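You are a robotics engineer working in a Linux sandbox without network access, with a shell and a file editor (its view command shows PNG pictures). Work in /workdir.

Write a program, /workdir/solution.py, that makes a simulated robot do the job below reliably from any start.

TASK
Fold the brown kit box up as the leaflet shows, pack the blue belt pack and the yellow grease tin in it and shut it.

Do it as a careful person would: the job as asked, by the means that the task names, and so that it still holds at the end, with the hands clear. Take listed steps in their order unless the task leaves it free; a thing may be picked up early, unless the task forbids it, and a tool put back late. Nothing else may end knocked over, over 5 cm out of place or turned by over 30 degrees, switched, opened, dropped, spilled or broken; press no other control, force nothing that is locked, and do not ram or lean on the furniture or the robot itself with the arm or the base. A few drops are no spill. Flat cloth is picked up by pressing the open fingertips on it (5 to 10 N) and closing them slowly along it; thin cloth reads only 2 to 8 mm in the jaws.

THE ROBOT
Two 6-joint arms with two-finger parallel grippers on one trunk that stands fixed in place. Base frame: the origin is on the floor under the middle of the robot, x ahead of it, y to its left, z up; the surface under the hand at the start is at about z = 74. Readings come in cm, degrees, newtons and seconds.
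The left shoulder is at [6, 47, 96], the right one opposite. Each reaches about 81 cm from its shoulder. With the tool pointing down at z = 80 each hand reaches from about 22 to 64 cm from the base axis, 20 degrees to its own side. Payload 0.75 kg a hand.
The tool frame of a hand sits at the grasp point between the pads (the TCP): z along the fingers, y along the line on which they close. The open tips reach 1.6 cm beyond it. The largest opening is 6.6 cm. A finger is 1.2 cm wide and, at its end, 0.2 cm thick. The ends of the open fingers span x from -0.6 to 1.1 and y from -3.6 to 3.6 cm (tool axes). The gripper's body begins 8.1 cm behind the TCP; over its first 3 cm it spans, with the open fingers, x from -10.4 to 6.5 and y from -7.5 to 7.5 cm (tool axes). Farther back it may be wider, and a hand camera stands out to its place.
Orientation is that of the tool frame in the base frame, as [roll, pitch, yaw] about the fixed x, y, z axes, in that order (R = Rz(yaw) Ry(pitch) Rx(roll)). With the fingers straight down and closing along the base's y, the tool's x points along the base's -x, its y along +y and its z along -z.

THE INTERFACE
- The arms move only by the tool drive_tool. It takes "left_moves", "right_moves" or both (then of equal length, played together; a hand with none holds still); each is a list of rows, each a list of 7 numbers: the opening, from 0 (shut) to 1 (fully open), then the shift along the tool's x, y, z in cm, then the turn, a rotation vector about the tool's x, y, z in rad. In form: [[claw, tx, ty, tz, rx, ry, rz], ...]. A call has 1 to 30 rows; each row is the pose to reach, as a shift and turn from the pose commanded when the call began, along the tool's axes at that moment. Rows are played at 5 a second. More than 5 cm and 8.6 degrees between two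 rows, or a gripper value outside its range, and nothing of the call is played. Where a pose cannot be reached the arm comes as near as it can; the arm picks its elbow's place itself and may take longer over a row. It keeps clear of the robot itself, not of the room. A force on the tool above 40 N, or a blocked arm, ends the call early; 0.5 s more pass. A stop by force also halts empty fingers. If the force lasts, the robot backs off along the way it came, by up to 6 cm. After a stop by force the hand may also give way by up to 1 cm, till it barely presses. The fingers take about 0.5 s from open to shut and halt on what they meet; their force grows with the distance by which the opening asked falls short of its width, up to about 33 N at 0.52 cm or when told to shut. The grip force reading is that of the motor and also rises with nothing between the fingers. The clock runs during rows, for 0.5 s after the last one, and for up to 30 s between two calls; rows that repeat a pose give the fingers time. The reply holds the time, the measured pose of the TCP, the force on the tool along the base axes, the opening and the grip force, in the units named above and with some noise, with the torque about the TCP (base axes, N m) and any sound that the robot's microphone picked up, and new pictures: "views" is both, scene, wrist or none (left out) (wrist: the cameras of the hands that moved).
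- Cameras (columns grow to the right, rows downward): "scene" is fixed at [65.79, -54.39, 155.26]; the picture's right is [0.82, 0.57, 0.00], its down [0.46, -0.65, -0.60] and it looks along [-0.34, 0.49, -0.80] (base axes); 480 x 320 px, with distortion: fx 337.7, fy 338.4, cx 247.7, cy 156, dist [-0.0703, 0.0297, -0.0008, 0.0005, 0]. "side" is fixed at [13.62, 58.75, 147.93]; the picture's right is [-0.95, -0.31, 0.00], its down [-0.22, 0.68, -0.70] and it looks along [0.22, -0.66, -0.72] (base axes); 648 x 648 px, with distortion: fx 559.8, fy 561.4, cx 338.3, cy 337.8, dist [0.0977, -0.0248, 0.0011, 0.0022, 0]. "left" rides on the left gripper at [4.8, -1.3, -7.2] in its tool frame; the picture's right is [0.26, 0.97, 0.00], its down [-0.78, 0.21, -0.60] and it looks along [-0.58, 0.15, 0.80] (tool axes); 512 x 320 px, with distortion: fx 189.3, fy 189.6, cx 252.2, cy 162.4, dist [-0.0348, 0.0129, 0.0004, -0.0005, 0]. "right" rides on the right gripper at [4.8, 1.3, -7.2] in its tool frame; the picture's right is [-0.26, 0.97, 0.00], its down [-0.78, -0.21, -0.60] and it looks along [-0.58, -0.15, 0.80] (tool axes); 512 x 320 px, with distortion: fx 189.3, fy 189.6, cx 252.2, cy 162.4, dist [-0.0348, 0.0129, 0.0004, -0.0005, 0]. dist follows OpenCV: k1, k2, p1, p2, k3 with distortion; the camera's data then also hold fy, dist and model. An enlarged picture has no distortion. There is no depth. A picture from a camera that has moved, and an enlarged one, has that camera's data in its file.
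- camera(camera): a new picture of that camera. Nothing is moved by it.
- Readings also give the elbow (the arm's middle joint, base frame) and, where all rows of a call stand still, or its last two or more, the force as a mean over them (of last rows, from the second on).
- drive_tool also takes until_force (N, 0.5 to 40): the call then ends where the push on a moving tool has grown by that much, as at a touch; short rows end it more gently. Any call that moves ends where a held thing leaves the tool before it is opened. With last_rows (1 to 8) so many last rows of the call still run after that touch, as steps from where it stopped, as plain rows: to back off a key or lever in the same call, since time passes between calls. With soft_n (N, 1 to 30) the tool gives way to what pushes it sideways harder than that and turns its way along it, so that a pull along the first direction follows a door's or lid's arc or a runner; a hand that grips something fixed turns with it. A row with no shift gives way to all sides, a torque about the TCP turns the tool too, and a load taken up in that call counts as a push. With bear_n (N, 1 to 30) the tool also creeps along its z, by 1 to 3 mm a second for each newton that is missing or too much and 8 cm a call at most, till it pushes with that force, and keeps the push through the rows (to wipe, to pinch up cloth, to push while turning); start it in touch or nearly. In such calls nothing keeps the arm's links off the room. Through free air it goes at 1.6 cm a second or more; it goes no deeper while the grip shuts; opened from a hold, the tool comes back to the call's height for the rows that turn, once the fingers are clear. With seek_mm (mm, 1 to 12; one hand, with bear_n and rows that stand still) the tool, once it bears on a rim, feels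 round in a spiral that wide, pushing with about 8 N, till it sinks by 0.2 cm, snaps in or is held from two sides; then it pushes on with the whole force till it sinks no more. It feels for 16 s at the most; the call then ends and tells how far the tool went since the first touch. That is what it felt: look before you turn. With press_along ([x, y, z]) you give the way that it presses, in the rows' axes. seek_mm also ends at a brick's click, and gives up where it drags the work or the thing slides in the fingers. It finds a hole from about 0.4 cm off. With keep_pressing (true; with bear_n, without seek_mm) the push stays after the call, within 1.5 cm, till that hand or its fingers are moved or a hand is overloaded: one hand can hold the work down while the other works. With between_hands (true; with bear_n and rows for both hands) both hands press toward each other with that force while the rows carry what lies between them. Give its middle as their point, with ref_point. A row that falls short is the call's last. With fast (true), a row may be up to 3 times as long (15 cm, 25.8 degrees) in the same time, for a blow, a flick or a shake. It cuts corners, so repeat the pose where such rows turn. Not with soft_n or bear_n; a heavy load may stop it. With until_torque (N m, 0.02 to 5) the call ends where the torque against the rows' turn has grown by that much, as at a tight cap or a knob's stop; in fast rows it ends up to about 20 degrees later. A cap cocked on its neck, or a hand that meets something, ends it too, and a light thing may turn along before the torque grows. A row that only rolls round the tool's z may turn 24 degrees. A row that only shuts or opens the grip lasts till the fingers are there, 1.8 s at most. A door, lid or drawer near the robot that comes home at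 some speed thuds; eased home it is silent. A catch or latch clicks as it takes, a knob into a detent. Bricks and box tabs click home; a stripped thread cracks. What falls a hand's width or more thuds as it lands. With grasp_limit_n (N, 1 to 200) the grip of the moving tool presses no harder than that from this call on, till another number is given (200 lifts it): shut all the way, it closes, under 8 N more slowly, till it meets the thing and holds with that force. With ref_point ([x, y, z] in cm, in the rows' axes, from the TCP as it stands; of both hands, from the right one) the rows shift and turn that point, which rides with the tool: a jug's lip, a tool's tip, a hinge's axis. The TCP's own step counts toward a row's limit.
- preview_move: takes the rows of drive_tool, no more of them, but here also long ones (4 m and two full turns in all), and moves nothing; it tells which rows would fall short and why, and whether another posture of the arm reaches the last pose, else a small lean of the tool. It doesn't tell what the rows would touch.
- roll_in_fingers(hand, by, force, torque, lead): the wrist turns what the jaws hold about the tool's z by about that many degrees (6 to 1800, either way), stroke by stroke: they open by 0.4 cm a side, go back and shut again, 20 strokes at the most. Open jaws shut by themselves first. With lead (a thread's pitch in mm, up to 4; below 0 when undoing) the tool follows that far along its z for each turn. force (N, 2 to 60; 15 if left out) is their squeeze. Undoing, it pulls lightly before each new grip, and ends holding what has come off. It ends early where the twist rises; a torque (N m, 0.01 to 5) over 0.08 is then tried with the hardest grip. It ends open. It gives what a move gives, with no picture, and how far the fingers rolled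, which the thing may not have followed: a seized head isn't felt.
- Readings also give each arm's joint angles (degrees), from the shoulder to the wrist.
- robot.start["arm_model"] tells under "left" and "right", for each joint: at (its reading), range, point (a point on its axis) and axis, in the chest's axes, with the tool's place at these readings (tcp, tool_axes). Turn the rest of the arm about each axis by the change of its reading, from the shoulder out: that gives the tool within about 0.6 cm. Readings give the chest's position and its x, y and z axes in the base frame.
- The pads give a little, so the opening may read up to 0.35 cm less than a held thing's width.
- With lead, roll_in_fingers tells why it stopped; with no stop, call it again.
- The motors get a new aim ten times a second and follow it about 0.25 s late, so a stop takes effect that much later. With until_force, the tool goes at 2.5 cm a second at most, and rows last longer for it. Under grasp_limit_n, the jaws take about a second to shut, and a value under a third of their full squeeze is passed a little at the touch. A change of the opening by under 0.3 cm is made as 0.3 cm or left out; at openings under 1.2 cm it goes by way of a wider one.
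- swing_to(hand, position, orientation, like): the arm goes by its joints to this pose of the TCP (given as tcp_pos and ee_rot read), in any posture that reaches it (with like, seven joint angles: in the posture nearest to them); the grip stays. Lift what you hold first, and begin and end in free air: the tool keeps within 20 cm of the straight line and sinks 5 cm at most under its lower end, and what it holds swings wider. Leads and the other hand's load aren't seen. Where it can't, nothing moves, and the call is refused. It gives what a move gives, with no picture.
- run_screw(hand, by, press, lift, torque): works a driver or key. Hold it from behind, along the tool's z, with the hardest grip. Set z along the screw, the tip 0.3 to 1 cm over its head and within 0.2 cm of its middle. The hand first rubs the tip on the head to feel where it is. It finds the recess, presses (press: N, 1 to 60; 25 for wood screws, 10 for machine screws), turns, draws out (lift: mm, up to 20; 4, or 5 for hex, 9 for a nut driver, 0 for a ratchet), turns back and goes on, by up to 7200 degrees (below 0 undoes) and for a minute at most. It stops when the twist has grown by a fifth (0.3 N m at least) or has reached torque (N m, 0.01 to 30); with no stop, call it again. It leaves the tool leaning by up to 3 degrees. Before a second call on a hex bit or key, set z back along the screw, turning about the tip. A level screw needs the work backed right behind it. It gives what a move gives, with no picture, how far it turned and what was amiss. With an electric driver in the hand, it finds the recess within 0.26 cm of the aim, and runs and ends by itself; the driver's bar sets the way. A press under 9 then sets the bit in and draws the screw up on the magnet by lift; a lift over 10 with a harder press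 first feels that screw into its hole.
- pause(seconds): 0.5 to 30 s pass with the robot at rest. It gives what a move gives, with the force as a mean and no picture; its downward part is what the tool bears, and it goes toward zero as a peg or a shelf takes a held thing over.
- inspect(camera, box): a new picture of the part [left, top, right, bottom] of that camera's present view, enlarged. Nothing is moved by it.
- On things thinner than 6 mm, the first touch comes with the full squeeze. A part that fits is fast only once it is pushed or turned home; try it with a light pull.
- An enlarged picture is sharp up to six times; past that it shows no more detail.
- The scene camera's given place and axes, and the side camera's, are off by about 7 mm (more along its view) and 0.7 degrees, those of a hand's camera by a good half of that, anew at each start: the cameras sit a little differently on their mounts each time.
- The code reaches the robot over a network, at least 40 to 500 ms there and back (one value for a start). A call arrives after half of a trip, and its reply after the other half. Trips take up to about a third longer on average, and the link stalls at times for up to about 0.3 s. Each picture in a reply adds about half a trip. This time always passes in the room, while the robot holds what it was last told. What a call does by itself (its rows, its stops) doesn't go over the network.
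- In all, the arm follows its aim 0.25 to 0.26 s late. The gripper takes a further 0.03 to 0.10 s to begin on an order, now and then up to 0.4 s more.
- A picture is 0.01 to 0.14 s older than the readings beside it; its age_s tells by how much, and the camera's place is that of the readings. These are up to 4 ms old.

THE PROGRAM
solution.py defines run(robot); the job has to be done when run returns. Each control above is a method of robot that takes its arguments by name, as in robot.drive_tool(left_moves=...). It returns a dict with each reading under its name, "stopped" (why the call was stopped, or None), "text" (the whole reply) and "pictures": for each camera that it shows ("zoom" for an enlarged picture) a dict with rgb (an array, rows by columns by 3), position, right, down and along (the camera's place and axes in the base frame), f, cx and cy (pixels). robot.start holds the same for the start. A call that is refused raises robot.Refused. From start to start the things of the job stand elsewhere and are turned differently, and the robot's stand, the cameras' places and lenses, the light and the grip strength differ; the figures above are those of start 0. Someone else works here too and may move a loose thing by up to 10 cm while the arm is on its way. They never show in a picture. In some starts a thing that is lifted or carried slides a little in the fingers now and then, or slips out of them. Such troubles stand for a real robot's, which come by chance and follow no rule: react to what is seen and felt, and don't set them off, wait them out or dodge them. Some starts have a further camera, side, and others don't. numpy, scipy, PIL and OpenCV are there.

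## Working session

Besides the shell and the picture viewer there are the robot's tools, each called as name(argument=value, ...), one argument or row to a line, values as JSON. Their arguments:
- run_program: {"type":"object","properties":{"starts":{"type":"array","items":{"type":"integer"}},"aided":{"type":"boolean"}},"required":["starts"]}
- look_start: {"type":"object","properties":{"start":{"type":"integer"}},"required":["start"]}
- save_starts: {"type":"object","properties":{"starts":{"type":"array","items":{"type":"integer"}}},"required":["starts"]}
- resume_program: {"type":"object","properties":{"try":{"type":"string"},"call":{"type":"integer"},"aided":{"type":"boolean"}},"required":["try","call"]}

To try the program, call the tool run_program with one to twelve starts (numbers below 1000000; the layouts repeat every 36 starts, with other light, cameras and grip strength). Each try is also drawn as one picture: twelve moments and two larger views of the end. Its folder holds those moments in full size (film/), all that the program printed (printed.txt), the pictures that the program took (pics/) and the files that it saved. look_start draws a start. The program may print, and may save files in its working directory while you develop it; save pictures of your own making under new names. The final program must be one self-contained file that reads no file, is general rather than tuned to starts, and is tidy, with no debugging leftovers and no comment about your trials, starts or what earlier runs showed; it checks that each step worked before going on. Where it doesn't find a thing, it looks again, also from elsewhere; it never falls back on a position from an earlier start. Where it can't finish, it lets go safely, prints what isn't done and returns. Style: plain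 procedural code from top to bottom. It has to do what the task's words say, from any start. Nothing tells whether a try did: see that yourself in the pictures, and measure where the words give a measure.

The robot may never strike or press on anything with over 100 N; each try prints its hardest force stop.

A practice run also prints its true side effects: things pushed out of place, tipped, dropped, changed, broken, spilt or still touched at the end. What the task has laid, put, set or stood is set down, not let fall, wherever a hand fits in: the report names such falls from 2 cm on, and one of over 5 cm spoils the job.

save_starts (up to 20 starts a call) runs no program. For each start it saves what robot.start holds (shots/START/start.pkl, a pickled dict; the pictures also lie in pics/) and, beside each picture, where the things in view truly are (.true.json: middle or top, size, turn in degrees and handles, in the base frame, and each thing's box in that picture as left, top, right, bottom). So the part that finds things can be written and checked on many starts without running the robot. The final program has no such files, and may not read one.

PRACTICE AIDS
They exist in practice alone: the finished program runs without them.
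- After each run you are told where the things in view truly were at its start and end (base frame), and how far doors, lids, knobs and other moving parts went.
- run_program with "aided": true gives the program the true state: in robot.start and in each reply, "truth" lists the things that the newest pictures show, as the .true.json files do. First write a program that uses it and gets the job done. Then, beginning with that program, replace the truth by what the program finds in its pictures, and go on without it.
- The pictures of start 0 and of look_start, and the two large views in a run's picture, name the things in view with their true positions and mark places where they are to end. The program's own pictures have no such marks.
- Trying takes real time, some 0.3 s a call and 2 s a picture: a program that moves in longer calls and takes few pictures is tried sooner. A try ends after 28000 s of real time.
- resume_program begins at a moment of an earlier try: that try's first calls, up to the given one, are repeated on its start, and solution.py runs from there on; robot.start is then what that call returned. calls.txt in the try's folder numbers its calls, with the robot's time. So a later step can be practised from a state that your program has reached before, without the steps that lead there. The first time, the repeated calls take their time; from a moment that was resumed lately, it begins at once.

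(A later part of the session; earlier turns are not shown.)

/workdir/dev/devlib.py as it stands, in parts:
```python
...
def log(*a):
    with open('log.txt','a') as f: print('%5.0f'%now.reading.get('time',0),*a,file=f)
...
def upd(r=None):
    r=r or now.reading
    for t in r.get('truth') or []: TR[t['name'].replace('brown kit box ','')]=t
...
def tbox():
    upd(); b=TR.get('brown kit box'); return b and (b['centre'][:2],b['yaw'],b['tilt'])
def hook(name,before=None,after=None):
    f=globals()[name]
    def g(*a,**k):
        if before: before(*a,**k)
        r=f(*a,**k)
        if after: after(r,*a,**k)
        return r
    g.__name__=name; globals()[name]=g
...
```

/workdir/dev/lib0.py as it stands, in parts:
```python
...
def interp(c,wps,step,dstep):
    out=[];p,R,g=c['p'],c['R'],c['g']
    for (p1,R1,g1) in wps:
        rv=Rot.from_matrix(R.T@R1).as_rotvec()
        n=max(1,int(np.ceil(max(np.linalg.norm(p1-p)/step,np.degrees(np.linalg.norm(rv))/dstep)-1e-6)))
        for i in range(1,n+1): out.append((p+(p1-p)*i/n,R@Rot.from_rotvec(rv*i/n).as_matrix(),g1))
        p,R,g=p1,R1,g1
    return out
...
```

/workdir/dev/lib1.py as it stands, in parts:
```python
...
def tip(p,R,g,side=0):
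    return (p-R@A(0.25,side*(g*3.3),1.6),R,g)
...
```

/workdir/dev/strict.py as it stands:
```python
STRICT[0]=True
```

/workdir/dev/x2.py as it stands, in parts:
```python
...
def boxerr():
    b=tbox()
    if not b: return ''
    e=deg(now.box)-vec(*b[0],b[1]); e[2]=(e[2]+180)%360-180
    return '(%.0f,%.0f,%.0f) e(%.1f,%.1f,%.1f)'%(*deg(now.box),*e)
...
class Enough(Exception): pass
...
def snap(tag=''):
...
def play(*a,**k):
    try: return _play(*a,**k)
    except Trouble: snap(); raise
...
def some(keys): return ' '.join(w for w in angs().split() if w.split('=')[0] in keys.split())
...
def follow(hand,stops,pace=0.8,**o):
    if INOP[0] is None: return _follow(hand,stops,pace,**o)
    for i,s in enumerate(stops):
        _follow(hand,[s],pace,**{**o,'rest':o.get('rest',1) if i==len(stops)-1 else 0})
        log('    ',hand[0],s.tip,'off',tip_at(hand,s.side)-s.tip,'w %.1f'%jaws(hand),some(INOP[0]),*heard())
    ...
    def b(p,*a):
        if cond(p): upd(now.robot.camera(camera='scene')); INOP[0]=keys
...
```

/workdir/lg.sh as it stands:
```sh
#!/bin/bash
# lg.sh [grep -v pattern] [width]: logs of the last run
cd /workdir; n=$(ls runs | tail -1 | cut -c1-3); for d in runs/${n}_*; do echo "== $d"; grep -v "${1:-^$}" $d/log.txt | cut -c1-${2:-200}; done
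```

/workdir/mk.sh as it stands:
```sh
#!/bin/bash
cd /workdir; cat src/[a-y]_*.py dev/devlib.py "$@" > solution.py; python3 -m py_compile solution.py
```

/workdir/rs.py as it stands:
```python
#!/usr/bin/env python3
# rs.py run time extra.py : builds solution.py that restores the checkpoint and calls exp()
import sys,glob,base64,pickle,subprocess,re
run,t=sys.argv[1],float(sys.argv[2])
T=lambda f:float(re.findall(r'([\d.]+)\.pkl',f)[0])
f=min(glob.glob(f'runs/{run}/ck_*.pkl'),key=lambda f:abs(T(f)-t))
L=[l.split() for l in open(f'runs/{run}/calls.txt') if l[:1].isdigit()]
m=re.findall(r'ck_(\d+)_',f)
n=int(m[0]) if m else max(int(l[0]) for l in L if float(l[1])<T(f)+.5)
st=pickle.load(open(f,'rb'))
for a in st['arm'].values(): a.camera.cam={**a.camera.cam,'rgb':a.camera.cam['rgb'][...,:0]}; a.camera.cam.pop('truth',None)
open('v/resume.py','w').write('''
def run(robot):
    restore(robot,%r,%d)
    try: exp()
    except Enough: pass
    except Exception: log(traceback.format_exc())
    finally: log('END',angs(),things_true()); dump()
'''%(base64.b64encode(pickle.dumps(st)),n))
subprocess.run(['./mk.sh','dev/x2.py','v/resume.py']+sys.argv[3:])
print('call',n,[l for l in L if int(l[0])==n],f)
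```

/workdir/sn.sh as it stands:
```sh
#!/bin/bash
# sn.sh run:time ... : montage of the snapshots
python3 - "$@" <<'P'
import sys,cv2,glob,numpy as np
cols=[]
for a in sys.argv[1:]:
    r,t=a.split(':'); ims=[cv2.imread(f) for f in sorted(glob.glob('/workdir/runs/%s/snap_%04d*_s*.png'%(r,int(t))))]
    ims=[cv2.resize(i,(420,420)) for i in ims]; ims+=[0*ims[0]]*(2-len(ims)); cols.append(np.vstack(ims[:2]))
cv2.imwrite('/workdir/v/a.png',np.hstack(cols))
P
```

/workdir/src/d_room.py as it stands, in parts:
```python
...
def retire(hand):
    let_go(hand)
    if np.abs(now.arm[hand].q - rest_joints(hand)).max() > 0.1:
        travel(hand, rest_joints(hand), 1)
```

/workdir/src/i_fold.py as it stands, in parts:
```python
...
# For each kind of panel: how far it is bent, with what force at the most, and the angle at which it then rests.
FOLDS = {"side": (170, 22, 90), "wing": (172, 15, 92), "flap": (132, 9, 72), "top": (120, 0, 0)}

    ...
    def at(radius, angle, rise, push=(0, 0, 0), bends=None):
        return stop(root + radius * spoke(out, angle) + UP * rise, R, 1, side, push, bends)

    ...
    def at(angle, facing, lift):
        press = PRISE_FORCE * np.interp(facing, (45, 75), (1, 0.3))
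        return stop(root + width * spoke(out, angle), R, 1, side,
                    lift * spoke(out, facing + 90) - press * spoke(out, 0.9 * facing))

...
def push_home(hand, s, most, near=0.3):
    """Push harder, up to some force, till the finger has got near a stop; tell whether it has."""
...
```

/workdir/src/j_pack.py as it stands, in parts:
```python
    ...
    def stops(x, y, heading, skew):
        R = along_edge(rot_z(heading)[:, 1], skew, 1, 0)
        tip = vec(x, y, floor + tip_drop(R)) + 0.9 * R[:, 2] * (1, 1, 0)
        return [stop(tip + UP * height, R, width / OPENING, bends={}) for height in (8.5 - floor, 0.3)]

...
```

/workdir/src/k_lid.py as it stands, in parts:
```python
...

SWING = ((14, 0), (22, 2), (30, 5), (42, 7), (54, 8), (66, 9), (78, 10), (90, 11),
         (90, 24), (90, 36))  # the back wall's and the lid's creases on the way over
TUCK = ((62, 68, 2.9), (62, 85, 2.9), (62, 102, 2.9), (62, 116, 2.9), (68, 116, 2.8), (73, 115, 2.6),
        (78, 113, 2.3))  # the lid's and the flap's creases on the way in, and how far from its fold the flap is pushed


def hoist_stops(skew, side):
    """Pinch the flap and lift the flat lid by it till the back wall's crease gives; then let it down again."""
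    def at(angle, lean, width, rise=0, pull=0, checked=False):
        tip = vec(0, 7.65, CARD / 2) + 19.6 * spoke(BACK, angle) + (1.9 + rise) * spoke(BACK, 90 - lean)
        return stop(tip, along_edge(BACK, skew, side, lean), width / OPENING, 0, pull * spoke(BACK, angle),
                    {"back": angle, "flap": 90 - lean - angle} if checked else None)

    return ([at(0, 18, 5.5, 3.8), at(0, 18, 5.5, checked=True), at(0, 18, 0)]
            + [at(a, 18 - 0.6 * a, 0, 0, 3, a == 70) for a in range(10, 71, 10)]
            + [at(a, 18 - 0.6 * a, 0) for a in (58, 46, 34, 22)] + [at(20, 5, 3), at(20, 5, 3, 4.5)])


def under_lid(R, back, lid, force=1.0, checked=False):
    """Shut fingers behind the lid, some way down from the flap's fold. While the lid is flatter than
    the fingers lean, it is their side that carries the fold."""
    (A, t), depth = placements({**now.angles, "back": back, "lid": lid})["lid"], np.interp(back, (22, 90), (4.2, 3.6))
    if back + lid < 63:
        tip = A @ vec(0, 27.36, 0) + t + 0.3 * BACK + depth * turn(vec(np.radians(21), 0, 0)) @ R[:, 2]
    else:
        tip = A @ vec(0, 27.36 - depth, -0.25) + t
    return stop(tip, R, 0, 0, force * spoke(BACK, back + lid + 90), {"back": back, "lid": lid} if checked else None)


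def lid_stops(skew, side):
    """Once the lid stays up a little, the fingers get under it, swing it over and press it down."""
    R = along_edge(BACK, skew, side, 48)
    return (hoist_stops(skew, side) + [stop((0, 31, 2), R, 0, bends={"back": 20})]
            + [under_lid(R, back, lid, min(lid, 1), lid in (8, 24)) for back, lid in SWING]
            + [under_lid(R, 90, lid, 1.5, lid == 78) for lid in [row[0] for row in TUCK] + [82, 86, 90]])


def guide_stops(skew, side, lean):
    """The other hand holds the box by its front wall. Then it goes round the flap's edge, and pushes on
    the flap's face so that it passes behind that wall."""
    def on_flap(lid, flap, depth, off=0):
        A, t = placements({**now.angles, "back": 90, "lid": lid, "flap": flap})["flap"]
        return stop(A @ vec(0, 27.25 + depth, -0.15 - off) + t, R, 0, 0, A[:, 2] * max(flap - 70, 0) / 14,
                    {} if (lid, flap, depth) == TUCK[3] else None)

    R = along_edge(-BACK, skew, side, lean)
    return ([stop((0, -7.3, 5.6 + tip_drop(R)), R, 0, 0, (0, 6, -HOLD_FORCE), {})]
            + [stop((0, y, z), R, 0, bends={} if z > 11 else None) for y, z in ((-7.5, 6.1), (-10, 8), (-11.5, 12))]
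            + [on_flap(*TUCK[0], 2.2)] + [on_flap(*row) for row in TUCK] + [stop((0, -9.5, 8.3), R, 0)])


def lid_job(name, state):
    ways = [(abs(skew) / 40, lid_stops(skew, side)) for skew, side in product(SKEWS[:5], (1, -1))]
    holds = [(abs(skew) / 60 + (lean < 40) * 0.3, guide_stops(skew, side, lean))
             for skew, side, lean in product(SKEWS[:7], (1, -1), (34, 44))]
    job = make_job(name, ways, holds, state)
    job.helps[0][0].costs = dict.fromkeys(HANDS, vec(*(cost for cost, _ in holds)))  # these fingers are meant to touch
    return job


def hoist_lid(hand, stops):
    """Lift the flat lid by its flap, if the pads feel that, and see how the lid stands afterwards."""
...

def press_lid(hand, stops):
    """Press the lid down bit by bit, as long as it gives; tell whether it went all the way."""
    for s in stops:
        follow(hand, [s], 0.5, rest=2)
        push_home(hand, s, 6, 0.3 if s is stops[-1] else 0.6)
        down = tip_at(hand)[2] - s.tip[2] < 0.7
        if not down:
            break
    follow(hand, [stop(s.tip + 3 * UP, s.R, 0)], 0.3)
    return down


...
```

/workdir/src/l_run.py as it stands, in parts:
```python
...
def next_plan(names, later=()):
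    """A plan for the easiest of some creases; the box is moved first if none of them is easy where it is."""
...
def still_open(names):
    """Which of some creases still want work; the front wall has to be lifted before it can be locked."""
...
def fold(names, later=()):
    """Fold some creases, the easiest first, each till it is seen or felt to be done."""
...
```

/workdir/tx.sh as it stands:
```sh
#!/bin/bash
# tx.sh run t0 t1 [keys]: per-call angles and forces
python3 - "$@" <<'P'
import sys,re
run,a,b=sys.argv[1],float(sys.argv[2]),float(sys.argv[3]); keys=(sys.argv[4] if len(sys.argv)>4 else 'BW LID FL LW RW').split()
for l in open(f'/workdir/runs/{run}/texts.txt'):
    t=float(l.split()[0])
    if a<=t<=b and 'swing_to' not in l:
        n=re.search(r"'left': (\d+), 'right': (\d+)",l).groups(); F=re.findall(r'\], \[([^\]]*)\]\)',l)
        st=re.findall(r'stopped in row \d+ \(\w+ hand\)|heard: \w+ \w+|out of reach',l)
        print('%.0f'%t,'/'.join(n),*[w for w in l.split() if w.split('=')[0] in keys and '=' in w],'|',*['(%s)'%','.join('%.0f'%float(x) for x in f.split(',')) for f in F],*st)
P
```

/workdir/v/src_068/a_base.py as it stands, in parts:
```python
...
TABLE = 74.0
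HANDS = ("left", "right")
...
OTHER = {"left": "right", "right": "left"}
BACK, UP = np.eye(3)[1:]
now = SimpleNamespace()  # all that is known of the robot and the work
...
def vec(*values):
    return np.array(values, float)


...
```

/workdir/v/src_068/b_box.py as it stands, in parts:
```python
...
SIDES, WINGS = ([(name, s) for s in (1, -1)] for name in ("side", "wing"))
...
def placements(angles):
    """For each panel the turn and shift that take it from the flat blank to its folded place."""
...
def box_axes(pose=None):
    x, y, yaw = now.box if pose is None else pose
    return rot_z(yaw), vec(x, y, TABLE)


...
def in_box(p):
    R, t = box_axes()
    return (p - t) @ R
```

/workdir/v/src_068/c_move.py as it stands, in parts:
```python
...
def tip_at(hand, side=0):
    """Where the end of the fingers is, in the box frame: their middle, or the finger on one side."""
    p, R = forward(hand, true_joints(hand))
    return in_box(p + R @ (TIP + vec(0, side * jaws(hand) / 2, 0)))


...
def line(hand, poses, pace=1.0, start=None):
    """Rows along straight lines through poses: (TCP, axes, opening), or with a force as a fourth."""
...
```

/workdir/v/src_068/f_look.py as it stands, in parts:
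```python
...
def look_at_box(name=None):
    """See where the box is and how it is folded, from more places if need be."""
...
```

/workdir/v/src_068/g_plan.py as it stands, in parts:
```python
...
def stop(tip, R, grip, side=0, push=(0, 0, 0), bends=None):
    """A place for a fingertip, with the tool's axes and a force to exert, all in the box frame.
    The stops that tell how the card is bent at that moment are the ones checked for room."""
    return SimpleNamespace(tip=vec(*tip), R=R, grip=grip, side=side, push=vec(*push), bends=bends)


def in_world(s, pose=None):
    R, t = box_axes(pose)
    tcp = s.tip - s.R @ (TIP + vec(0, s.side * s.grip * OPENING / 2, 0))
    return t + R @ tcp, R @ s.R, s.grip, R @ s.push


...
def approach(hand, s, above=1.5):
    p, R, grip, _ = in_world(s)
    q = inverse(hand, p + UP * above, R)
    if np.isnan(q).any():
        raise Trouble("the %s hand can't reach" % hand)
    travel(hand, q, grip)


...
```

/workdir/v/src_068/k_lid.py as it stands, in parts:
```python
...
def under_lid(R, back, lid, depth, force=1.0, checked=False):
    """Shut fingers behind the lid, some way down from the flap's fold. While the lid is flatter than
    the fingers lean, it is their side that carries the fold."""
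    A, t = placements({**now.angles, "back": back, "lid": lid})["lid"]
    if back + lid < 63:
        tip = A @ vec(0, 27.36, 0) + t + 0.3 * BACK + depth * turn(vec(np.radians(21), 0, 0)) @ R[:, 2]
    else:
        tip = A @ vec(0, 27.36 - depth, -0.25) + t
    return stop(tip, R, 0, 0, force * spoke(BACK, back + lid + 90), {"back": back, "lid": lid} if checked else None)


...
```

```bash
cd /workdir; ./lg.sh; ls runs/069_start32 | grep snap; ./tx.sh 069_start32 1040 1095
```

```text
== runs/069_start32
  962 PLAN lid l 1.8 (0,29) (-0,-0.3) 0 hold (0,-7.3) (-0.4,0.6)
  987      l [ 0.   29.01  5.57] off [0.04 0.14 0.15] w 5.5 LW=94 RW=100 FL=72
  988      l [ 0.   27.84  1.96] off [-0.19  0.22 -0.23] w 5.5 LW=94 RW=100 FL=72
  991      l [ 0.   27.84  1.96] off [-0.12 -0.71 -0.04] w 0.2 LW=94 RW=100 FL=71
  992      l [ 0.   27.35  5.41] off [-0.15 -0.55 -0.11] w 0.2 BW=6 LID=3 LW=94 RW=100 FL=67
  994      l [ 0.   26.27  8.74] off [-0.19 -0.26 -0.17] w 0.2 BW=10 LID=6 LW=94 RW=100 FL=64
  995      l [ 0.   24.62 11.85] off [ 0.07  0.17 -0.09] w 0.2 BW=15 LID=10 LW=94 RW=100 FL=61
  997      l [ 0.   22.47 14.64] off [ 0.09  0.55 -0.01] w 0.2 BW=23 LID=11 LW=94 RW=100 FL=58
  998      l [ 0.   19.85 17.02] off [0.12 0.8  0.12] w 0.2 BW=31 LID=12 LW=94 RW=100 FL=55
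 1000      l [ 0.   16.86 18.93] off [0.17 0.75 0.18] w 0.2 BW=44 LID=12 LW=94 RW=100 FL=50
 1001      l [ 0.   13.58 20.3 ] off [0.18 0.67 0.36] w 0.2 BW=55 LID=12 LW=94 RW=100 FL=45
 1003      l [ 0.   17.49 18.59] off [ 0.15  0.39 -0.07] w 0.2 BW=47 LID=8 LW=94 RW=100 FL=50
 1005      l [ 0.   20.95 16.12] off [ 0.05  0.11 -0.11] w 0.2 BW=38 LID=5 LW=94 RW=100 FL=55
 1006      l [ 0.   23.82 13.01] off [-0.01 -0.26  0.14] w 0.2 BW=30 LID=2 LW=94 RW=100 FL=59
 1008      l [ 0.   25.98  9.39] off [ 0.01 -0.3   0.05] w 0.2 BW=20 LW=94 RW=100 FL=64
 1010      l [ 0.   26.23  8.75] off [ 0.07 -0.12 -0.02] w 3.0 BW=19 LW=94 RW=100 FL=64
 1011      l [ 0.   26.63 13.23] off [ 0.02 -0.05  0.04] w 3.0 BW=19 LW=94 RW=100 FL=64
 1014   lift LS=90 RS=91 LF=90 RF=90 LB=90 RB=90 FW=90 WT=94 IW=86 BW=19 LW=94 RW=100 FL=64 | LS=90 RS=90 LF=90 RF=90 LB=91 RB=90 FW=90 WT=90 IW=90 BW=17 LID=3 LW=93 RW=100 FL=64
 1018      l [ 0.   32.2   1.03] off [-0.06  0.17  0.07] w 0.0 BW=19 LW=94 RW=100 FL=64
 1020      l [ 0.   25.2   1.03] off [-0.1   0.05  0.02] w 0.0 BW=19 LW=94 RW=100 FL=64
 1022      l [ 0.   24.18  4.12] off [0.01 0.09 0.14] w 0.0 BW=23 LW=94 RW=100 FL=64
 1023      l [ 0.   22.56  7.26] off [0.01 0.1  0.1 ] w 0.0 BW=32 LID=2 LW=94 RW=100 FL=64
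 1025      l [ 0.   19.63 10.89] off [-0.08  0.14  0.03] w 0.0 BW=42 LID=6 LW=94 RW=100 FL=64
 1026      l [ 0.   16.19 13.6 ] off [ 0.02  0.08 -0.01] w 0.0 BW=52 LID=8 LW=94 RW=100 FL=64
 1028      l [ 0.   12.94 15.12] off [ 0.07  0.14 -0.01] w 0.0 BW=64 LID=9 LW=94 RW=100 FL=64
 1029      l [ 0.    9.53 16.02] off [ 0.07  0.21 -0.22] w 0.0 BW=77 LID=9 LW=94 RW=100 FL=64
 1031      l [ 0.    5.98 16.14] off [-0.07  0.17 -0.12] w 0.0 BW=90 LID=9 LW=94 RW=100 FL=64
 1032      l [ 0.    3.62 15.49] off [ 0.11  0.37 -0.09] w 0.0 BW=90 LID=19 LW=94 RW=100 FL=64
 1034      l [ 0.    1.63 14.43] off [ 0.28  0.45 -0.11] w 0.0 BW=90 LID=32 LW=94 RW=100 FL=64
 1035      r [ 0.  -7.5  6.1] off [-0.01 -0.   -0.05] w 0.0 BW=90 LID=33 LW=94 RW=100 FL=64
 1037      r [  0. -10.   8.] off [-0.14 -0.07  0.03] w 0.0 BW=90 LID=28 LW=94 RW=100 FL=64
 1039      r [  0.  -11.5  12. ] off [-0.13 -0.15 -0.06] w 0.0 BW=90 LID=27 LW=94 RW=100 FL=64
 1041      l [ 0.   -1.7  10.88] off [ 0.43  0.59 -0.09] w 0.0 BW=90 LID=52 LW=94 RW=100 FL=64
 1042      r [ 0.   -8.8  12.22] off [ 0.02 -0.61 -0.53] w 0.0 BW=90 LID=67 LW=94 RW=100 FL=66
 1044      r [ 0.   -7.38 10.53] off [ 0.66 -1.06 -0.8 ] w 0.0 BW=90 LID=65 LW=94 RW=100 FL=72
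 1045      r [ 0.  -6.8  9.9] off [ 0.74 -1.19 -0.95] w 0.0 BW=90 LID=65 LW=94 RW=100 FL=74
 1046      r [ 0.   -6.06  9.46] off [ 0.87 -1.38 -1.08] w 0.0 BW=90 LID=64 LW=94 RW=100 FL=76
 1048      r [ 0.   -5.37  9.28] off [ 1.06 -1.45 -1.23] w 0.0 BW=90 LID=64 LW=94 RW=100 FL=77
 1054      r [ 0.  -9.5  8.3] off [ 0.02 -0.82 -0.94] w 0.0 BW=90 LID=64 LW=94 RW=100 FL=67
 1056      l [ 0.   -2.99  7.36] off [1.3  0.6  1.82] w 0.0 BW=85 LID=72 LW=94 RW=100 FL=51
 1061      l [ 0.   -2.99 10.36] off [-0.48 -0.37  0.07] w 0.0 BW=87 LID=70 LW=92 RW=99 FL=-3
 1068   read_box failed 4 left lid share 0.44 74 [ 90.    12.   319.49]
 1074   read_box failed 5 right lid share 0.91 127 [42.   60.    0.22]
 1087   read_box failed 6 right lid share 0.92 102 [12.   84.   -1.48]
 1091 FAILED lid LS=90/90 RS=91/90 LF=90/90 RF=90/90 LB=89/91 RB=89/90 FW=90/90 WT=90/90 IW=90/90 BW=53/84 LID=46/16 LW=92/93 RW=99/100 FL=1/64 (33,-2,-15) e(1.2,1.8,-1.1)
 1091 END LS=90 RS=91 LF=90 RF=90 LB=89 RB=89 FW=90 WT=90 IW=90 BW=53 LID=46 LW=92 RW=99 [([29.4, -0.8, 75.3], -104.0, 0), ([37.0, 0.0, 75.3], 99.0, 0)]
snap_1091_scene.png
snap_1091_side.png
1041 7/0 BW=90 LID=52 LW=94 RW=100 FL=64 | (-3,7,3) (3,2,-5)
1042 0/6 BW=90 LID=67 LW=94 RW=100 FL=66 | (-2,8,3) (-6,-10,2)
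1044 0/5 BW=90 LID=65 LW=94 RW=100 FL=72 | (-0,9,4) (-6,-14,2)
1045 0/2 BW=90 LID=65 LW=94 RW=100 FL=74 | (0,10,4) (-6,-15,2)
1046 0/2 BW=90 LID=64 LW=94 RW=100 FL=76 | (-0,12,4) (-6,-17,2)
1048 0/3 BW=90 LID=64 LW=94 RW=100 FL=77 | (0,14,6) (-8,-19,1)
1049 4/4 BW=90 LID=64 LW=94 RW=100 FL=80 | (-2,17,11) (1,-12,-2)
1051 4/4 BW=90 LID=61 LW=94 RW=100 FL=109 | (-2,8,10) (-0,-2,-3)
1052 3/3 BW=90 LID=64 LW=94 RW=100 FL=115 | (-1,8,12) (2,-2,-4)
1054 0/9 BW=90 LID=64 LW=94 RW=100 FL=67 | (-1,7,12) (3,-1,-11)
1056 4/0 BW=85 LID=72 LW=94 RW=100 FL=51 | (-2,11,15) (-0,-8,-10)
1057 2/0 BW=85 LID=73 LW=93 RW=100 FL=48 | (1,11,17) (-1,-9,-10)
1058 2/0 BW=86 LID=79 LW=92 RW=99 FL=37 | (7,8,16) (-1,-10,-8)
1061 11/0 BW=87 LID=70 LW=92 RW=99 FL=-3 | (0,0,-4) (0,-1,-4)
1064 0/13 BW=86 LID=69 LW=92 RW=99 FL=-3 | (-1,0,-2) (-2,0,-3)
1068 9/0 BW=55 LID=47 LW=92 RW=99 FL=-2 | (4,-4,-1) (-0,0,-2)
1074 0/14 BW=54 LID=47 LW=92 RW=99 FL=-2 | (3,-2,-1) (-1,-6,-0)
1078 9/0 BW=50 LID=44 LW=92 RW=99 FL=-2 | (4,-2,2) (-2,-4,-1)
1081 0/11 BW=50 LID=44 LW=92 RW=99 FL=-2 | (4,-2,2) (4,1,2)
1087 0/14 BW=50 LID=44 LW=92 RW=99 FL=-2 | (2,-1,-1) (-1,-5,-0)
1091 12/0 BW=53 LID=46 LW=92 RW=99 | (-4,5,-1) (-2,-4,-0)
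```

```bash
cd /workdir; python3 - <<'P'
def sub(f,a,b):
    s=open(f).read(); assert s.count(a)==1,(f,a,s.count(a)); open(f,'w').write(s.replace(a,b))
f='src/k_lid.py'
s=open(f).read()
a=s.index('SWING ='); b=s.index('def hoist_stops')
s=s[:a]+'''SWING = ((14, 0), (22, 2), (30, 5), (42, 7), (54, 8), (66, 9), (78, 10), (90, 11),
         (90, 25), (90, 40), (90, 54))  # the back wall's and the lid's creases on the way over
TUCK = ((54, 68, 3.2), (54, 85, 3.2), (54, 102, 3.2), (55, 116, 3.2), (64, 116, 3.1), (72, 115, 2.8),
        (78, 113, 2.3))  # the lid's and the flap's creases on the way in, and how far from its fold the flap is pushed


'''+s[b:]
open(f,'w').write(s)
sub(f,'''    return ([at(0, 18, 5.5, 3.8), at(0, 18, 5.5, checked=True), at(0, 18, 0)]
            + [at(a, 18 - 0.6 * a, 0, 0, 3, a == 70) for a in range(10, 71, 10)]
            + [at(a, 18 - 0.6 * a, 0) for a in (58, 46, 34, 22)] + [at(20, 5, 3), at(20, 5, 3, 4.5)])''',
'''    return ([at(0, 15, 5.5, 3.8), at(0, 15, 5.5, checked=True), at(0, 15, 0)]
            + [at(a, 15 - 0.66 * a, 0, 0, 2, a == 70) for a in range(10, 71, 10)]
            + [at(a, 15 - 0.66 * a, 0) for a in (58, 46, 34, 22)] + [at(20, 0, 3), at(20, 0, 3, 4.5)])''')
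sub(f,'''    (A, t), depth = placements({**now.angles, "back": back, "lid": lid})["lid"], np.interp(back, (22, 90), (4.2, 3.6))
''','''    A, t = placements({**now.angles, "back": back, "lid": lid})["lid"]
    depth = np.interp(back + lid, (100, 144), (4.2, 5.8))
''')
sub(f,'''[under_lid(R, back, lid, min(lid, 1), lid in (8, 24)) for back, lid in SWING]
            + [under_lid(R, 90, lid, 1.5, lid == 78) for lid in [row[0] for row in TUCK] + [82, 86, 90]])''',
'''[under_lid(R, back, lid, np.interp(lid, (0, 11, 40), (0, 1, 2.5)), lid in (8, 25)) for back, lid in SWING]
            + [under_lid(R, 90, lid, 4, lid == 78) for lid, _, _ in TUCK[3:]]
            + [under_lid(R, 90, lid, 3) for lid in (84, 90)])''')
sub(f,'''[stop((0, y, z), R, 0, bends={} if z > 11 else None) for y, z in ((-7.5, 6.1), (-10, 8), (-11.5, 12))]
            + [on_flap(*TUCK[0], 2.2)]''','''[stop((0, y, z), R, 0, bends={} if z > 11 else None) for y, z in ((-7.4, 6.1), (-11, 7.5), (-11.5, 14))]
            + [on_flap(*TUCK[0], 3)]''')
sub(f,'(lean < 40) * 0.3','(lean > 45) * 0.1')
sub(f,'(1, -1), (34, 44))','(1, -1), (42, 50))')
s=open(f).read()
a=s.index('def press_lid')
s=s[:a]+'''def tuck_flap(hand, lowering, steering):
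    """Push the flap in and lower the lid, both hands in step; tell whether both kept to their paths."""
    guide, kept = OTHER[hand], True
    now.arm[guide].hold = None
    follow(guide, steering[1:8], 0.7, rest=0)
    for low, steer in zip(lowering, steering[8:12]):
        play({hand: line(hand, [in_world(low)], 0.5), guide: line(guide, [in_world(steer)], 0.5)})
        push_home(hand, low, 7, 0.4)
        kept = tip_at(hand)[2] < low.tip[2] + 0.8 and tip_at(guide)[1] > steer.tip[1] - 1
        if not kept:
            break
    follow(guide, [stop(steer.tip + (0, -4, 3), steer.R, 0)], 0.5)
    return kept


def shut_lid(plan):
    """Swing the lid over, steer its flap in and press it down, and see whether it stays shut."""
    hand, guide = plan.hand, OTHER[plan.hand]
    if now.angles["back"] < 13:
        for name in WINGS:
            look_at_box(name)
        if still_open(WINGS):
            return
        hoist_lid(hand, plan.stops[:16])
    if now.angles["back"] < 13 or not now.arm[guide].hold:
        return
    passed = sum(back + lid < now.angles["back"] + now.angles["lid"] - 22 for back, lid in SWING[:-1])
    swing, flap = plan.stops[17 + passed:28], now.angles["flap"]
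    entry = stop(swing[0].tip + 7 * BACK, swing[0].R, 0)
    approach(hand, entry, 0.5)
    follow(hand, [entry] + swing, 1.0)
    push_home(hand, swing[-1], 5, 0.4)
    down = tuck_flap(hand, plan.stops[28:32], plan.helps[0])
    if down:
        follow(hand, plan.stops[32:], 0.4, rest=2)
        push_home(hand, plan.stops[-1], 8, 0.2)
        down = tip_at(hand)[2] < plan.stops[-1].tip[2] + 0.7
        follow(hand, [stop(plan.stops[-1].tip + 3 * UP, entry.R, 0)], 0.3)
        now.angles.update(back=90, lid=90, flap=90)
    else:
        follow(hand, plan.stops[27:22:-1] + [stop(plan.stops[23].tip + 6 * BACK, entry.R, 0)])
        now.angles.update(back=54, lid=40)
    retire(guide)
    look_at_box("lid")
    now.shut = down and now.angles["lid"] > 84 and now.angles["back"] > 82
    now.angles["flap"] = 90 if now.shut else flap
'''
open(f,'w').write(s)
sub('src/i_fold.py','"flap": (132, 9, 72)','"flap": (136, 9, 75)')
P
cat > dev/y6.py <<'P'
def exp():
    def st(r,h,s,*a):
        if INOP[0]: log('     home',h[0],*[x for k in HANDS for x in (tip_at(k),)],'push',in_box(now.arm[h].push+box_axes()[1]),some(INOP[0]))
    hook('push_home',after=st)
    hook('hoist_lid',after=lambda *a: INOP.__setitem__(0,'BW LID FL'))
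    hook('tuck_flap',before=lambda *a:(snap(),log(boxerr())),after=lambda r,*a:(snap(),log(r,boxerr())))
    fold(['lid'])
P
./rs.py 068_start32 962 dev/y6.py dev/strict.py
```

```text
call 380 [['380', '961.7', 's', 'camera']] runs/068_start32/ck_380_962.pkl
```

resume_program(
  try="068_start32",
  call=380,
  aided=true,
)

```text
start 32: the program ran to its end; ended at 1090 s after 65 calls; force stops 0; side effects: kit box flap is still touched; picture: runs/070_start32/film.png
truly, at the start (base frame, cm): brown kit box middle [34.8, 1.3, 74.1], turned 15.0 degrees; blue belt pack middle [35.4, -36.8, 75.0], turned 112.0 degrees; brown kit box inside top [34.8, 1.4, 74.3], turned 15.0 degrees; yellow grease tin middle [40.2, -22.2, 75.0], turned 121.0 degrees; brown kit box left side middle [23.4, -1.7, 74.1], turned to 0.0 degrees (shut 90.0, open 0.0); brown kit box left back ear middle [20.8, 8.2, 74.1], turned to 0.0 degrees (shut 90.0, open 0.0); brown kit box back wall middle [32.2, 11.3, 74.1], turned to -0.0 degrees (shut 90.0, open 0.0); brown kit box inner wall middle [39.0, -14.4, 74.1], turned to -0.0 degrees (shut 90.0, open 0.0); brown kit box left front ear middle [26.1, -11.7, 74.1], turned to -0.0 degrees (shut 90.0, open 0.0); brown kit box front wall middle [37.5, -8.7, 74.1], turned to -0.0 degrees (shut 90.0, open 0.0); brown kit box wall top middle [38.3, -11.6, 74.1], turned to -0.0 degrees (shut 90.0, open 0.0); brown kit box right side middle [46.3, 4.3, 74.1], turned to 0.0 degrees (shut 90.0, open 0.0); brown kit box left lid wing middle [19.3, 18.3, 74.1], turned to 0.0 degrees (shut 90.0, open 0.0); brown kit box lid middle [29.7, 20.7, 74.1], turned to 0.0 degrees (shut 90.0, open 0.0); brown kit box right back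 ear middle [43.6, 14.2, 74.1], turned to 0.0 degrees (shut 90.0, open 0.0); brown kit box right front ear middle [48.9, -5.6, 74.1], turned to -0.0 degrees (shut 90.0, open 0.0)
truly, at the end (base frame, cm): brown kit box middle [35.6, -16.7, 74.1], turned 3.0 degrees; blue belt pack middle [29.8, -14.6, 75.3], turned -84.0 degrees; brown kit box inside top [35.6, -16.5, 74.3], turned 3.0 degrees; yellow grease tin middle [35.2, -11.8, 75.3], turned 104.0 degrees; brown kit box left lid wing middle [26.2, -2.4, 84.1], turned to 89.6 degrees (shut 90.0, open 0.0); brown kit box lid flap middle [34.8, 2.2, 90.6], turned to 67.1 degrees (shut 90.0, open 0.0); brown kit box lid middle [34.9, -0.5, 82.8], turned to 27.3 degrees (shut 90.0, open 0.0); brown kit box left back ear middle [29.0, -9.5, 76.8], turned to 87.0 degrees (shut 90.0, open 0.0); brown kit box right lid wing middle [43.3, -1.6, 84.1], turned to 99.5 degrees (shut 90.0, open 0.0); brown kit box back wall middle [35.2, -6.7, 75.5], turned to 29.5 degrees (shut 90.0, open 0.0); brown kit box left side middle [26.5, -17.1, 76.8], turned to 89.7 degrees (shut 90.0, open 0.0); brown kit box right back ear middle [41.4, -8.9, 76.7], turned to 87.7 degrees (shut 90.0, open 0.0); brown kit box right side middle [44.7, -16.2, 76.8], turned to 91.1 degrees (shut 90.0, open 0.0); brown kit box wall top middle [36.0, -24.0, 79.5], turned to 86.3 degrees (shut 90.0, open 0.0); brown kit box inner wall middle [35.9, -23.6, 76.9], turned to 92.9 degrees (shut 90.0, open 0.0); brown kit box front wall middle [36.0, -24.3, 76.8], turned to 89.5 degrees (shut 90.0, open 0.0)
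truly, parts that move: brown kit box left side turns from 90 (shut) to 0 (open) degrees: 0 at the start, 0 to 89.8 on the way, 89.7 at the end; brown kit box left back ear turns from 90 (shut) to 0 (open) degrees: 0 at the start, 0 to 90.1 on the way, 87 at the end; brown kit box back wall turns from 90 (shut) to 0 (open) degrees: -0 at the start, -0 to 90.5 on the way, 29.5 at the end; brown kit box inner wall turns from 90 (shut) to 0 (open) degrees: -0 at the start, -0 to 92.9 on the way, 92.9 at the end; brown kit box left front ear turns from 90 (shut) to 0 (open) degrees: -0 at the start, -0 to 90.9 on the way, 89.6 at the end; brown kit box front wall turns from 90 (shut) to 0 (open) degrees: -0 at the start, -0 to 90.6 on the way, 89.5 at the end; brown kit box wall top turns from 90 (shut) to 0 (open) degrees: -0 at the start, -0 to 93.6 on the way, 86.3 at the end; brown kit box right side turns from 90 (shut) to 0 (open) degrees: 0 at the start, 0 to 91.2 on the way, 91.1 at the end
```

```bash
cd /workdir; ./lg.sh
```

```text
== runs/070_start32
  962 PLAN lid l 1.4 (0,28.7) (-0,-0.3) 0 hold (0,-7.3) (-0.4,0.6)
 1008   lift LS=90 RS=91 LB=90 RB=90 FW=90 WT=94 IW=86 BW=19 LW=94 RW=100 FL=69 | LS=90 RS=90 LF=90 RF=90 LB=91 RB=91 FW=90 WT=90 IW=90 BW=19 LW=93 RW=99 FL=68
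 1012      l [ 0.   32.2   1.03] off [ 0.01 -0.    0.11] w 0.0 BW=19 FL=69
 1015      l [ 0.   25.2   1.03] off [-0.1   0.08 -0.01] w 0.0 BW=19 FL=69
 1016      l [ 0.   24.18  4.12] off [0.01 0.2  0.06] w 0.0 BW=22 FL=69
 1018      l [ 0.   22.52  7.2 ] off [-0.22  0.4  -0.14] w 0.0 BW=30 LID=2 FL=69
 1019      l [ 0.   19.55 10.73] off [0.01 0.14 0.14] w 0.0 BW=42 LID=6 FL=69
 1021      l [ 0.   16.06 13.35] off [0.06 0.28 0.07] w 0.0 BW=52 LID=8 FL=69
 1022      l [ 0.   12.84 14.75] off [0.14 0.24 0.11] w 0.0 BW=64 LID=9 FL=69
 1024      l [ 0.    9.51 15.52] off [-0.    0.16 -0.09] w 0.0 BW=77 LID=9 FL=69
 1025      l [ 0.    6.1  15.51] off [-0.01  0.1  -0.08] w 0.0 BW=90 LID=9 FL=69
 1026      l [ 0.    3.93 14.38] off [ 0.16  0.24 -0.1 ] w 0.0 BW=90 LID=21 FL=69
 1028      l [ 0.   2.1 12.7] off [ 0.17  0.11 -0.02] w 0.0 BW=90 LID=37 FL=69
 1029      l [ 0.    0.93 10.84] off [ 0.01 -0.02  0.03] w 0.0 BW=90 LID=51 FL=69
 1029      home l [ 0.01  0.9  10.87] [-0.06 -7.46  5.75] push [-0.   -1.47 -2.02] BW=90 LID=51 FL=69
 1029 (34,-4,-22) e(0.2,-0.3,-0.7)
 1032      r [ 0.  -7.4  6.1] off [-0.06 -0.14 -0.28] w 0.0 BW=90 LID=52 FL=69
 1034      r [  0.  -11.    7.5] off [-0.1   0.02  0.05] w 0.0 BW=88 LID=43 FL=69
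 1036      r [  0.  -11.5  14. ] off [-0.12 -0.16 -0.16] w 0.0 BW=88 LID=39 FL=69
 1038      r [ 0.   -8.37 14.96] off [ 0.07 -0.24 -0.21] w 0.0 BW=90 LID=56 FL=69
 1040      r [ 0.   -6.78 12.42] off [ 0.27 -0.51 -0.28] w 0.0 BW=90 LID=68 FL=70
 1041      r [ 0.   -6.24 11.64] off [ 0.49 -0.72 -0.42] w 0.0 BW=90 LID=67 FL=72
 1042      r [ 0.   -5.49 11.06] off [ 0.82 -0.92 -0.65] w 0.0 BW=90 LID=67 FL=74
 1045      home l [ 0.82  2.22 10.49] [ 1.07 -5.85  9.65] push [-4.29 -8.94 -2.06] BW=90 LID=66 FL=76
 1049      home l [0.84 1.16 9.73] [ 1.05 -6.62  7.63] push [-4.58 -8.17 -4.93] BW=90 LID=66 FL=83
 1052      r [ 0.   -9.49 11.62] off [-0.42 -0.31 -0.6 ] w 0.0 BW=86 LID=74 FL=68
 1052 False (34,-4,-22) e(2.5,4.1,-3.7)
 1054      l [ 0.    0.93 10.84] off [-0.4  -0.38 -0.36] w 0.0 BW=84 LID=65 FL=68
 1055      l [ 0.   2.1 12.7] off [-0.32 -0.36 -0.24] w 0.0 BW=80 LID=56 FL=68
 1056      l [ 0.    3.93 14.38] off [-0.33 -0.29 -0.08] w 0.0 BW=71 LID=54 FL=68
 1058      l [ 0.    6.1  15.51] off [-0.33 -0.15 -0.16] w 0.0 BW=64 LID=50 FL=68
 1060      l [ 0.    9.51 15.52] off [-0.14 -0.15 -0.02] w 0.0 BW=57 LID=44 FL=68
 1062      l [ 0.   15.51 15.52] off [-0.09 -0.14  0.14] w 0.0 BW=44 LID=37 FL=68
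 1070   read_box failed 4 right lid share 0.00 0 [ 0.   72.    4.46]
 1075   read_box failed 5 right lid share 0.63 125 [12.   12.   10.87]
 1088 FAILED lid LS=90/90 RS=91/90 LF=90/90 RF=0/90 LB=87/91 RB=88/91 FW=90/90 WT=86/90 IW=93/90 BW=30/0 LID=27/55 LW=90/94 RW=100/99 FL=67/68 (35,-18,2) e(-0.4,-1.4,-1.4)
 1088 END LS=90 RS=91 LF=90 LB=87 RB=88 FW=90 WT=86 IW=93 BW=30 LID=27 LW=90 RW=100 FL=67 [([29.8, -14.6, 75.3], -84.0, 0), ([35.2, -11.8, 75.3], 104.0, 0)]
```

```bash
cd /workdir; ./sn.sh 070_start32:1029 070_start32:1052 070_start32:1088; ./tx.sh 070_start32 1028 1090
```

```text
1029 4/0 BW=90 LID=51 LW=94 RW=100 FL=69 | (-3,5,4) (0,0,13)
1032 0/5 BW=90 LID=52 LW=94 RW=100 FL=69 | (-3,5,3) (1,1,-5)
1034 0/6 BW=88 LID=43 LW=94 RW=100 FL=69 | (-2,4,2) (2,4,-5)
1036 0/10 BW=88 LID=39 LW=94 RW=100 FL=69 | (-3,3,1) (-2,-0,-5)
1038 0/5 BW=90 LID=56 LW=94 RW=100 FL=69 | (-2,4,1) (-5,-7,2)
1040 0/5 BW=90 LID=68 LW=94 RW=100 FL=70 | (-1,4,2) (-6,-8,4)
1041 0/2 BW=90 LID=67 LW=94 RW=100 FL=72 | (-2,6,2) (-4,-10,3)
1042 0/2 BW=90 LID=67 LW=94 RW=100 FL=74 | (-0,9,3) (-5,-14,3)
1043 3/3 BW=90 LID=66 LW=94 RW=100 FL=76 | (-1,12,6) (-6,-16,2)
1044 2/0 BW=90 LID=66 LW=94 RW=100 FL=76 | (2,13,6) (-4,-16,2)
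1045 2/0 BW=90 LID=66 LW=94 RW=100 FL=76 | (4,16,5) (-5,-17,1)
1047 6/6 BW=90 LID=65 LW=94 RW=100 FL=80 | (-4,14,10) (1,-9,0)
1048 2/0 BW=90 LID=65 LW=94 RW=100 FL=81 | (1,13,9) (-0,-10,-2)
1049 2/0 BW=90 LID=66 LW=94 RW=100 FL=83 | (4,13,8) (-1,-10,-1)
1052 0/11 BW=86 LID=74 LW=94 RW=100 FL=68 | (1,3,11) (4,5,-9)
1054 3/0 BW=84 LID=65 LW=93 RW=100 FL=68 | (5,-5,-3) (3,2,-4)
1055 3/0 BW=80 LID=56 LW=93 RW=100 FL=68 | (5,-5,-3) (2,2,-4)
1056 4/0 BW=71 LID=54 LW=93 RW=100 FL=68 | (5,-6,-2) (2,3,-4)
1058 4/0 BW=64 LID=50 LW=93 RW=100 FL=68 | (6,-5,-2) (3,1,-4)
1060 5/0 BW=57 LID=44 LW=93 RW=100 FL=68 | (6,-5,-3) (2,2,-3)
1062 9/0 BW=44 LID=37 LW=93 RW=100 FL=68 | (5,-4,-3) (2,1,-4)
1065 0/11 BW=40 LID=34 LW=93 RW=100 FL=68 | (5,-3,-1) (-1,0,-4)
1070 0/10 BW=36 LID=33 LW=93 RW=100 FL=68 | (4,-3,-1) (-7,-5,0)
1075 0/14 BW=40 LID=34 LW=93 RW=100 FL=68 | (4,-2,-1) (2,6,-0)
1079 10/0 BW=40 LID=34 LW=93 RW=100 FL=68 | (4,-2,0) (3,5,-1)
1082 0/9 BW=40 LID=34 LW=93 RW=100 FL=68 | (4,-2,2) (-0,1,-4)
1088 0/17 BW=30 LID=27 LW=90 RW=100 FL=67 | (3,-1,0) (-5,-10,-1)
```

View /workdir/v/a.png

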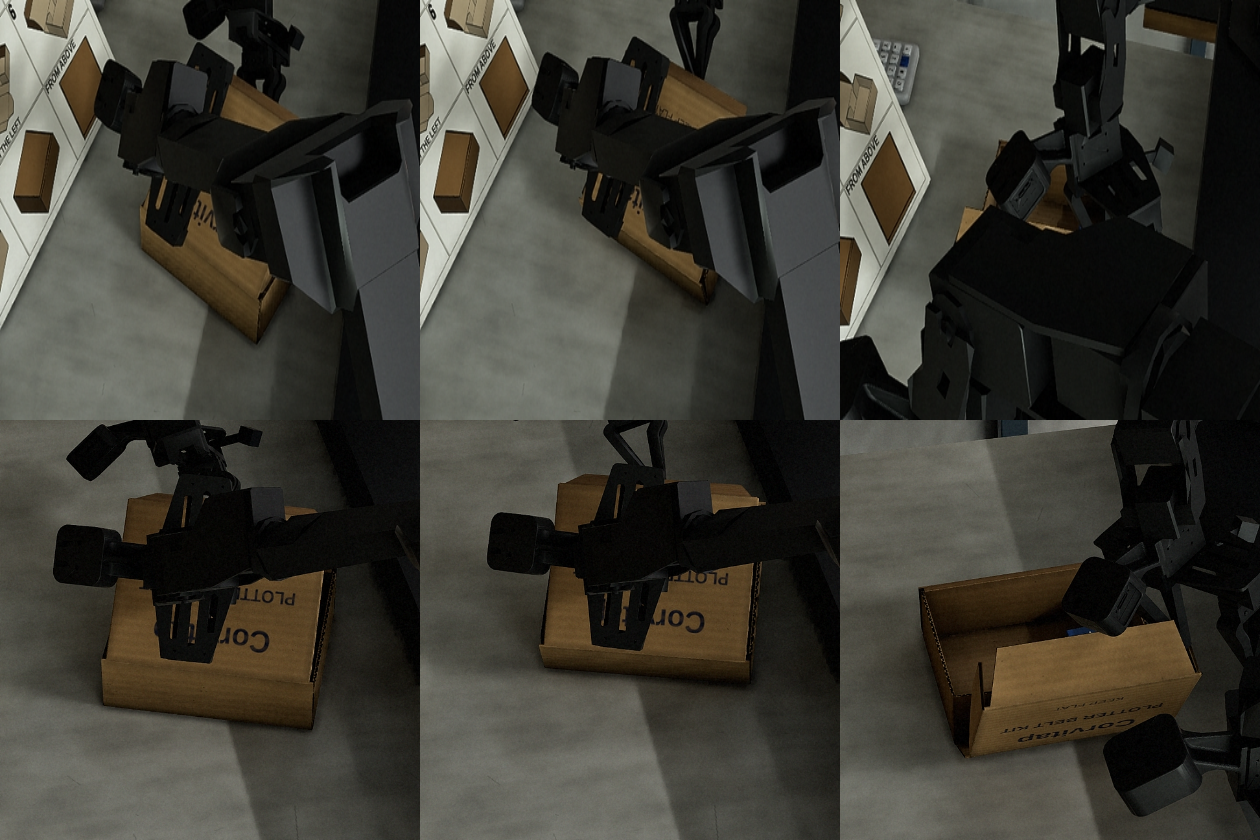

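```bash
cd /workdir; ls runs/070_start32/ck_*; cat > dev/y7.py <<'P'
def tell(tag):
    upd(now.robot.camera(camera='scene')); b=tbox(); log(tag,in_box(vec(*b[0],TABLE))[:2],'tilt',b[2],tip_at('left'),tip_at('right'),some('BW LID FL'))
def tuck_flap(hand, lowering, steering):
    guide=OTHER[hand]; s=steering[0]; tell('held')
    for y,z in ((-7.3,5.9),(-7.3,6.5),(-7.3,6.5),(-7.3,6.5),(-8.3,7.2),(-9.5,7.5),(-11,7.5),(-11,7.5),(-11.3,10),(-11.5,14)):
        follow(guide,[stop((0,y,z),s.R,0)],rest=3); tell((y,z))
    raise Enough()
def exp():
    now.failed=[]
    plan=next_plan(['lid']); plan.helps[0][0]=now.arm['right'].hold
    shut_lid(plan)
P
./rs.py 070_start32 1008 dev/y7.py dev/strict.py
```

```text
runs/070_start32/ck_387_974.pkl
runs/070_start32/ck_389_976.pkl
runs/070_start32/ck_391_984.pkl
runs/070_start32/ck_397_1008.pkl
runs/070_start32/ck_443_1088.pkl
call 397 [['397', '1008.3', 's', 'camera']] runs/070_start32/ck_397_1008.pkl
```

resume_program(
  try="070_start32",
  call=397,
  aided=true,
)

```text
start 32: the program ran to its end; ended at 1042 s after 26 calls; force stops 0; side effects: kit box roll is still touched; kit box lid is still touched; picture: runs/071_start32/film.png
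truly, at the start (base frame, cm): brown kit box middle [34.8, 1.3, 74.1], turned 15.0 degrees; blue belt pack middle [35.4, -36.8, 75.0], turned 112.0 degrees; brown kit box inside top [34.8, 1.4, 74.3], turned 15.0 degrees; yellow grease tin middle [40.2, -22.2, 75.0], turned 121.0 degrees; brown kit box left side middle [23.4, -1.7, 74.1], turned to 0.0 degrees (shut 90.0, open 0.0); brown kit box left back ear middle [20.8, 8.2, 74.1], turned to 0.0 degrees (shut 90.0, open 0.0); brown kit box back wall middle [32.2, 11.3, 74.1], turned to -0.0 degrees (shut 90.0, open 0.0); brown kit box inner wall middle [39.0, -14.4, 74.1], turned to -0.0 degrees (shut 90.0, open 0.0); brown kit box left front ear middle [26.1, -11.7, 74.1], turned to -0.0 degrees (shut 90.0, open 0.0); brown kit box front wall middle [37.5, -8.7, 74.1], turned to -0.0 degrees (shut 90.0, open 0.0); brown kit box wall top middle [38.3, -11.6, 74.1], turned to -0.0 degrees (shut 90.0, open 0.0); brown kit box right side middle [46.3, 4.3, 74.1], turned to 0.0 degrees (shut 90.0, open 0.0); brown kit box left lid wing middle [19.3, 18.3, 74.1], turned to 0.0 degrees (shut 90.0, open 0.0); brown kit box lid middle [29.7, 20.7, 74.1], turned to 0.0 degrees (shut 90.0, open 0.0); brown kit box right back ear middle [43.6, 14.2, 74.1], turned to 0.0 degrees (shut 90.0, open 0.0); brown kit box right front ear middle [48.9, -5.6, 74.1], turned to -0.0 degrees (shut 90.0, open 0.0)
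truly, at the end (base frame, cm): brown kit box middle [30.2, -12.5, 78.9], turned -20.0 degrees; blue belt pack middle [27.8, -9.0, 78.4], turned -109.0 degrees; brown kit box inside top [30.3, -12.3, 79.0], turned -20.0 degrees; yellow grease tin middle [35.2, -9.5, 76.8], turned 98.0 degrees; brown kit box lid middle [33.5, -3.4, 85.2], turned to 43.5 degrees (shut 90.0, open 0.0); brown kit box wall top middle [29.3, -14.8, 87.7], turned to 90.3 degrees (shut 90.0, open 0.0); brown kit box front wall middle [28.7, -16.5, 85.8], turned to 89.5 degrees (shut 90.0, open 0.0); brown kit box inner wall middle [28.9, -16.0, 85.4], turned to 88.9 degrees (shut 90.0, open 0.0); brown kit box lid flap middle [32.7, -5.4, 93.1], turned to 68.7 degrees (shut 90.0, open 0.0); brown kit box right lid wing middle [40.7, -8.2, 85.6], turned to 99.6 degrees (shut 90.0, open 0.0); brown kit box left lid wing middle [24.8, -2.4, 85.5], turned to 93.6 degrees (shut 90.0, open 0.0); brown kit box back wall middle [32.9, -5.1, 76.1], turned to 85.1 degrees (shut 90.0, open 0.0); brown kit box right back ear middle [38.6, -7.7, 76.4], turned to 89.4 degrees (shut 90.0, open 0.0); brown kit box left back ear middle [27.0, -3.4, 76.4], turned to 89.3 degrees (shut 90.0, open 0.0); brown kit box right side middle [39.3, -14.1, 81.1], turned to 91.1 degrees (shut 90.0, open 0.0); brown kit box left side middle [22.2, -7.7, 81.0], turned to 89.7 degrees (shut 90.0, open 0.0)
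truly, parts that move: brown kit box left side turns from 90 (shut) to 0 (open) degrees: 0 at the start, 0 to 89.8 on the way, 89.7 at the end; brown kit box left back ear turns from 90 (shut) to 0 (open) degrees: 0 at the start, 0 to 90 on the way, 89.3 at the end; brown kit box back wall turns from 90 (shut) to 0 (open) degrees: -0 at the start, -0 to 90.5 on the way, 85.1 at the end; brown kit box inner wall turns from 90 (shut) to 0 (open) degrees: -0 at the start, -0 to 88.9 on the way, 88.9 at the end; brown kit box left front ear turns from 90 (shut) to 0 (open) degrees: -0 at the start, -0 to -0 on the way, -0 at the end; brown kit box front wall turns from 90 (shut) to 0 (open) degrees: -0 at the start, -0 to 90.5 on the way, 89.5 at the end; brown kit box wall top turns from 90 (shut) to 0 (open) degrees: -0 at the start, -0 to 93.6 on the way, 90.3 at the end; brown kit box right side turns from 90 (shut) to 0 (open) degrees: 0 at the start, 0 to 91.2 on the way, 91.1 at the end
```

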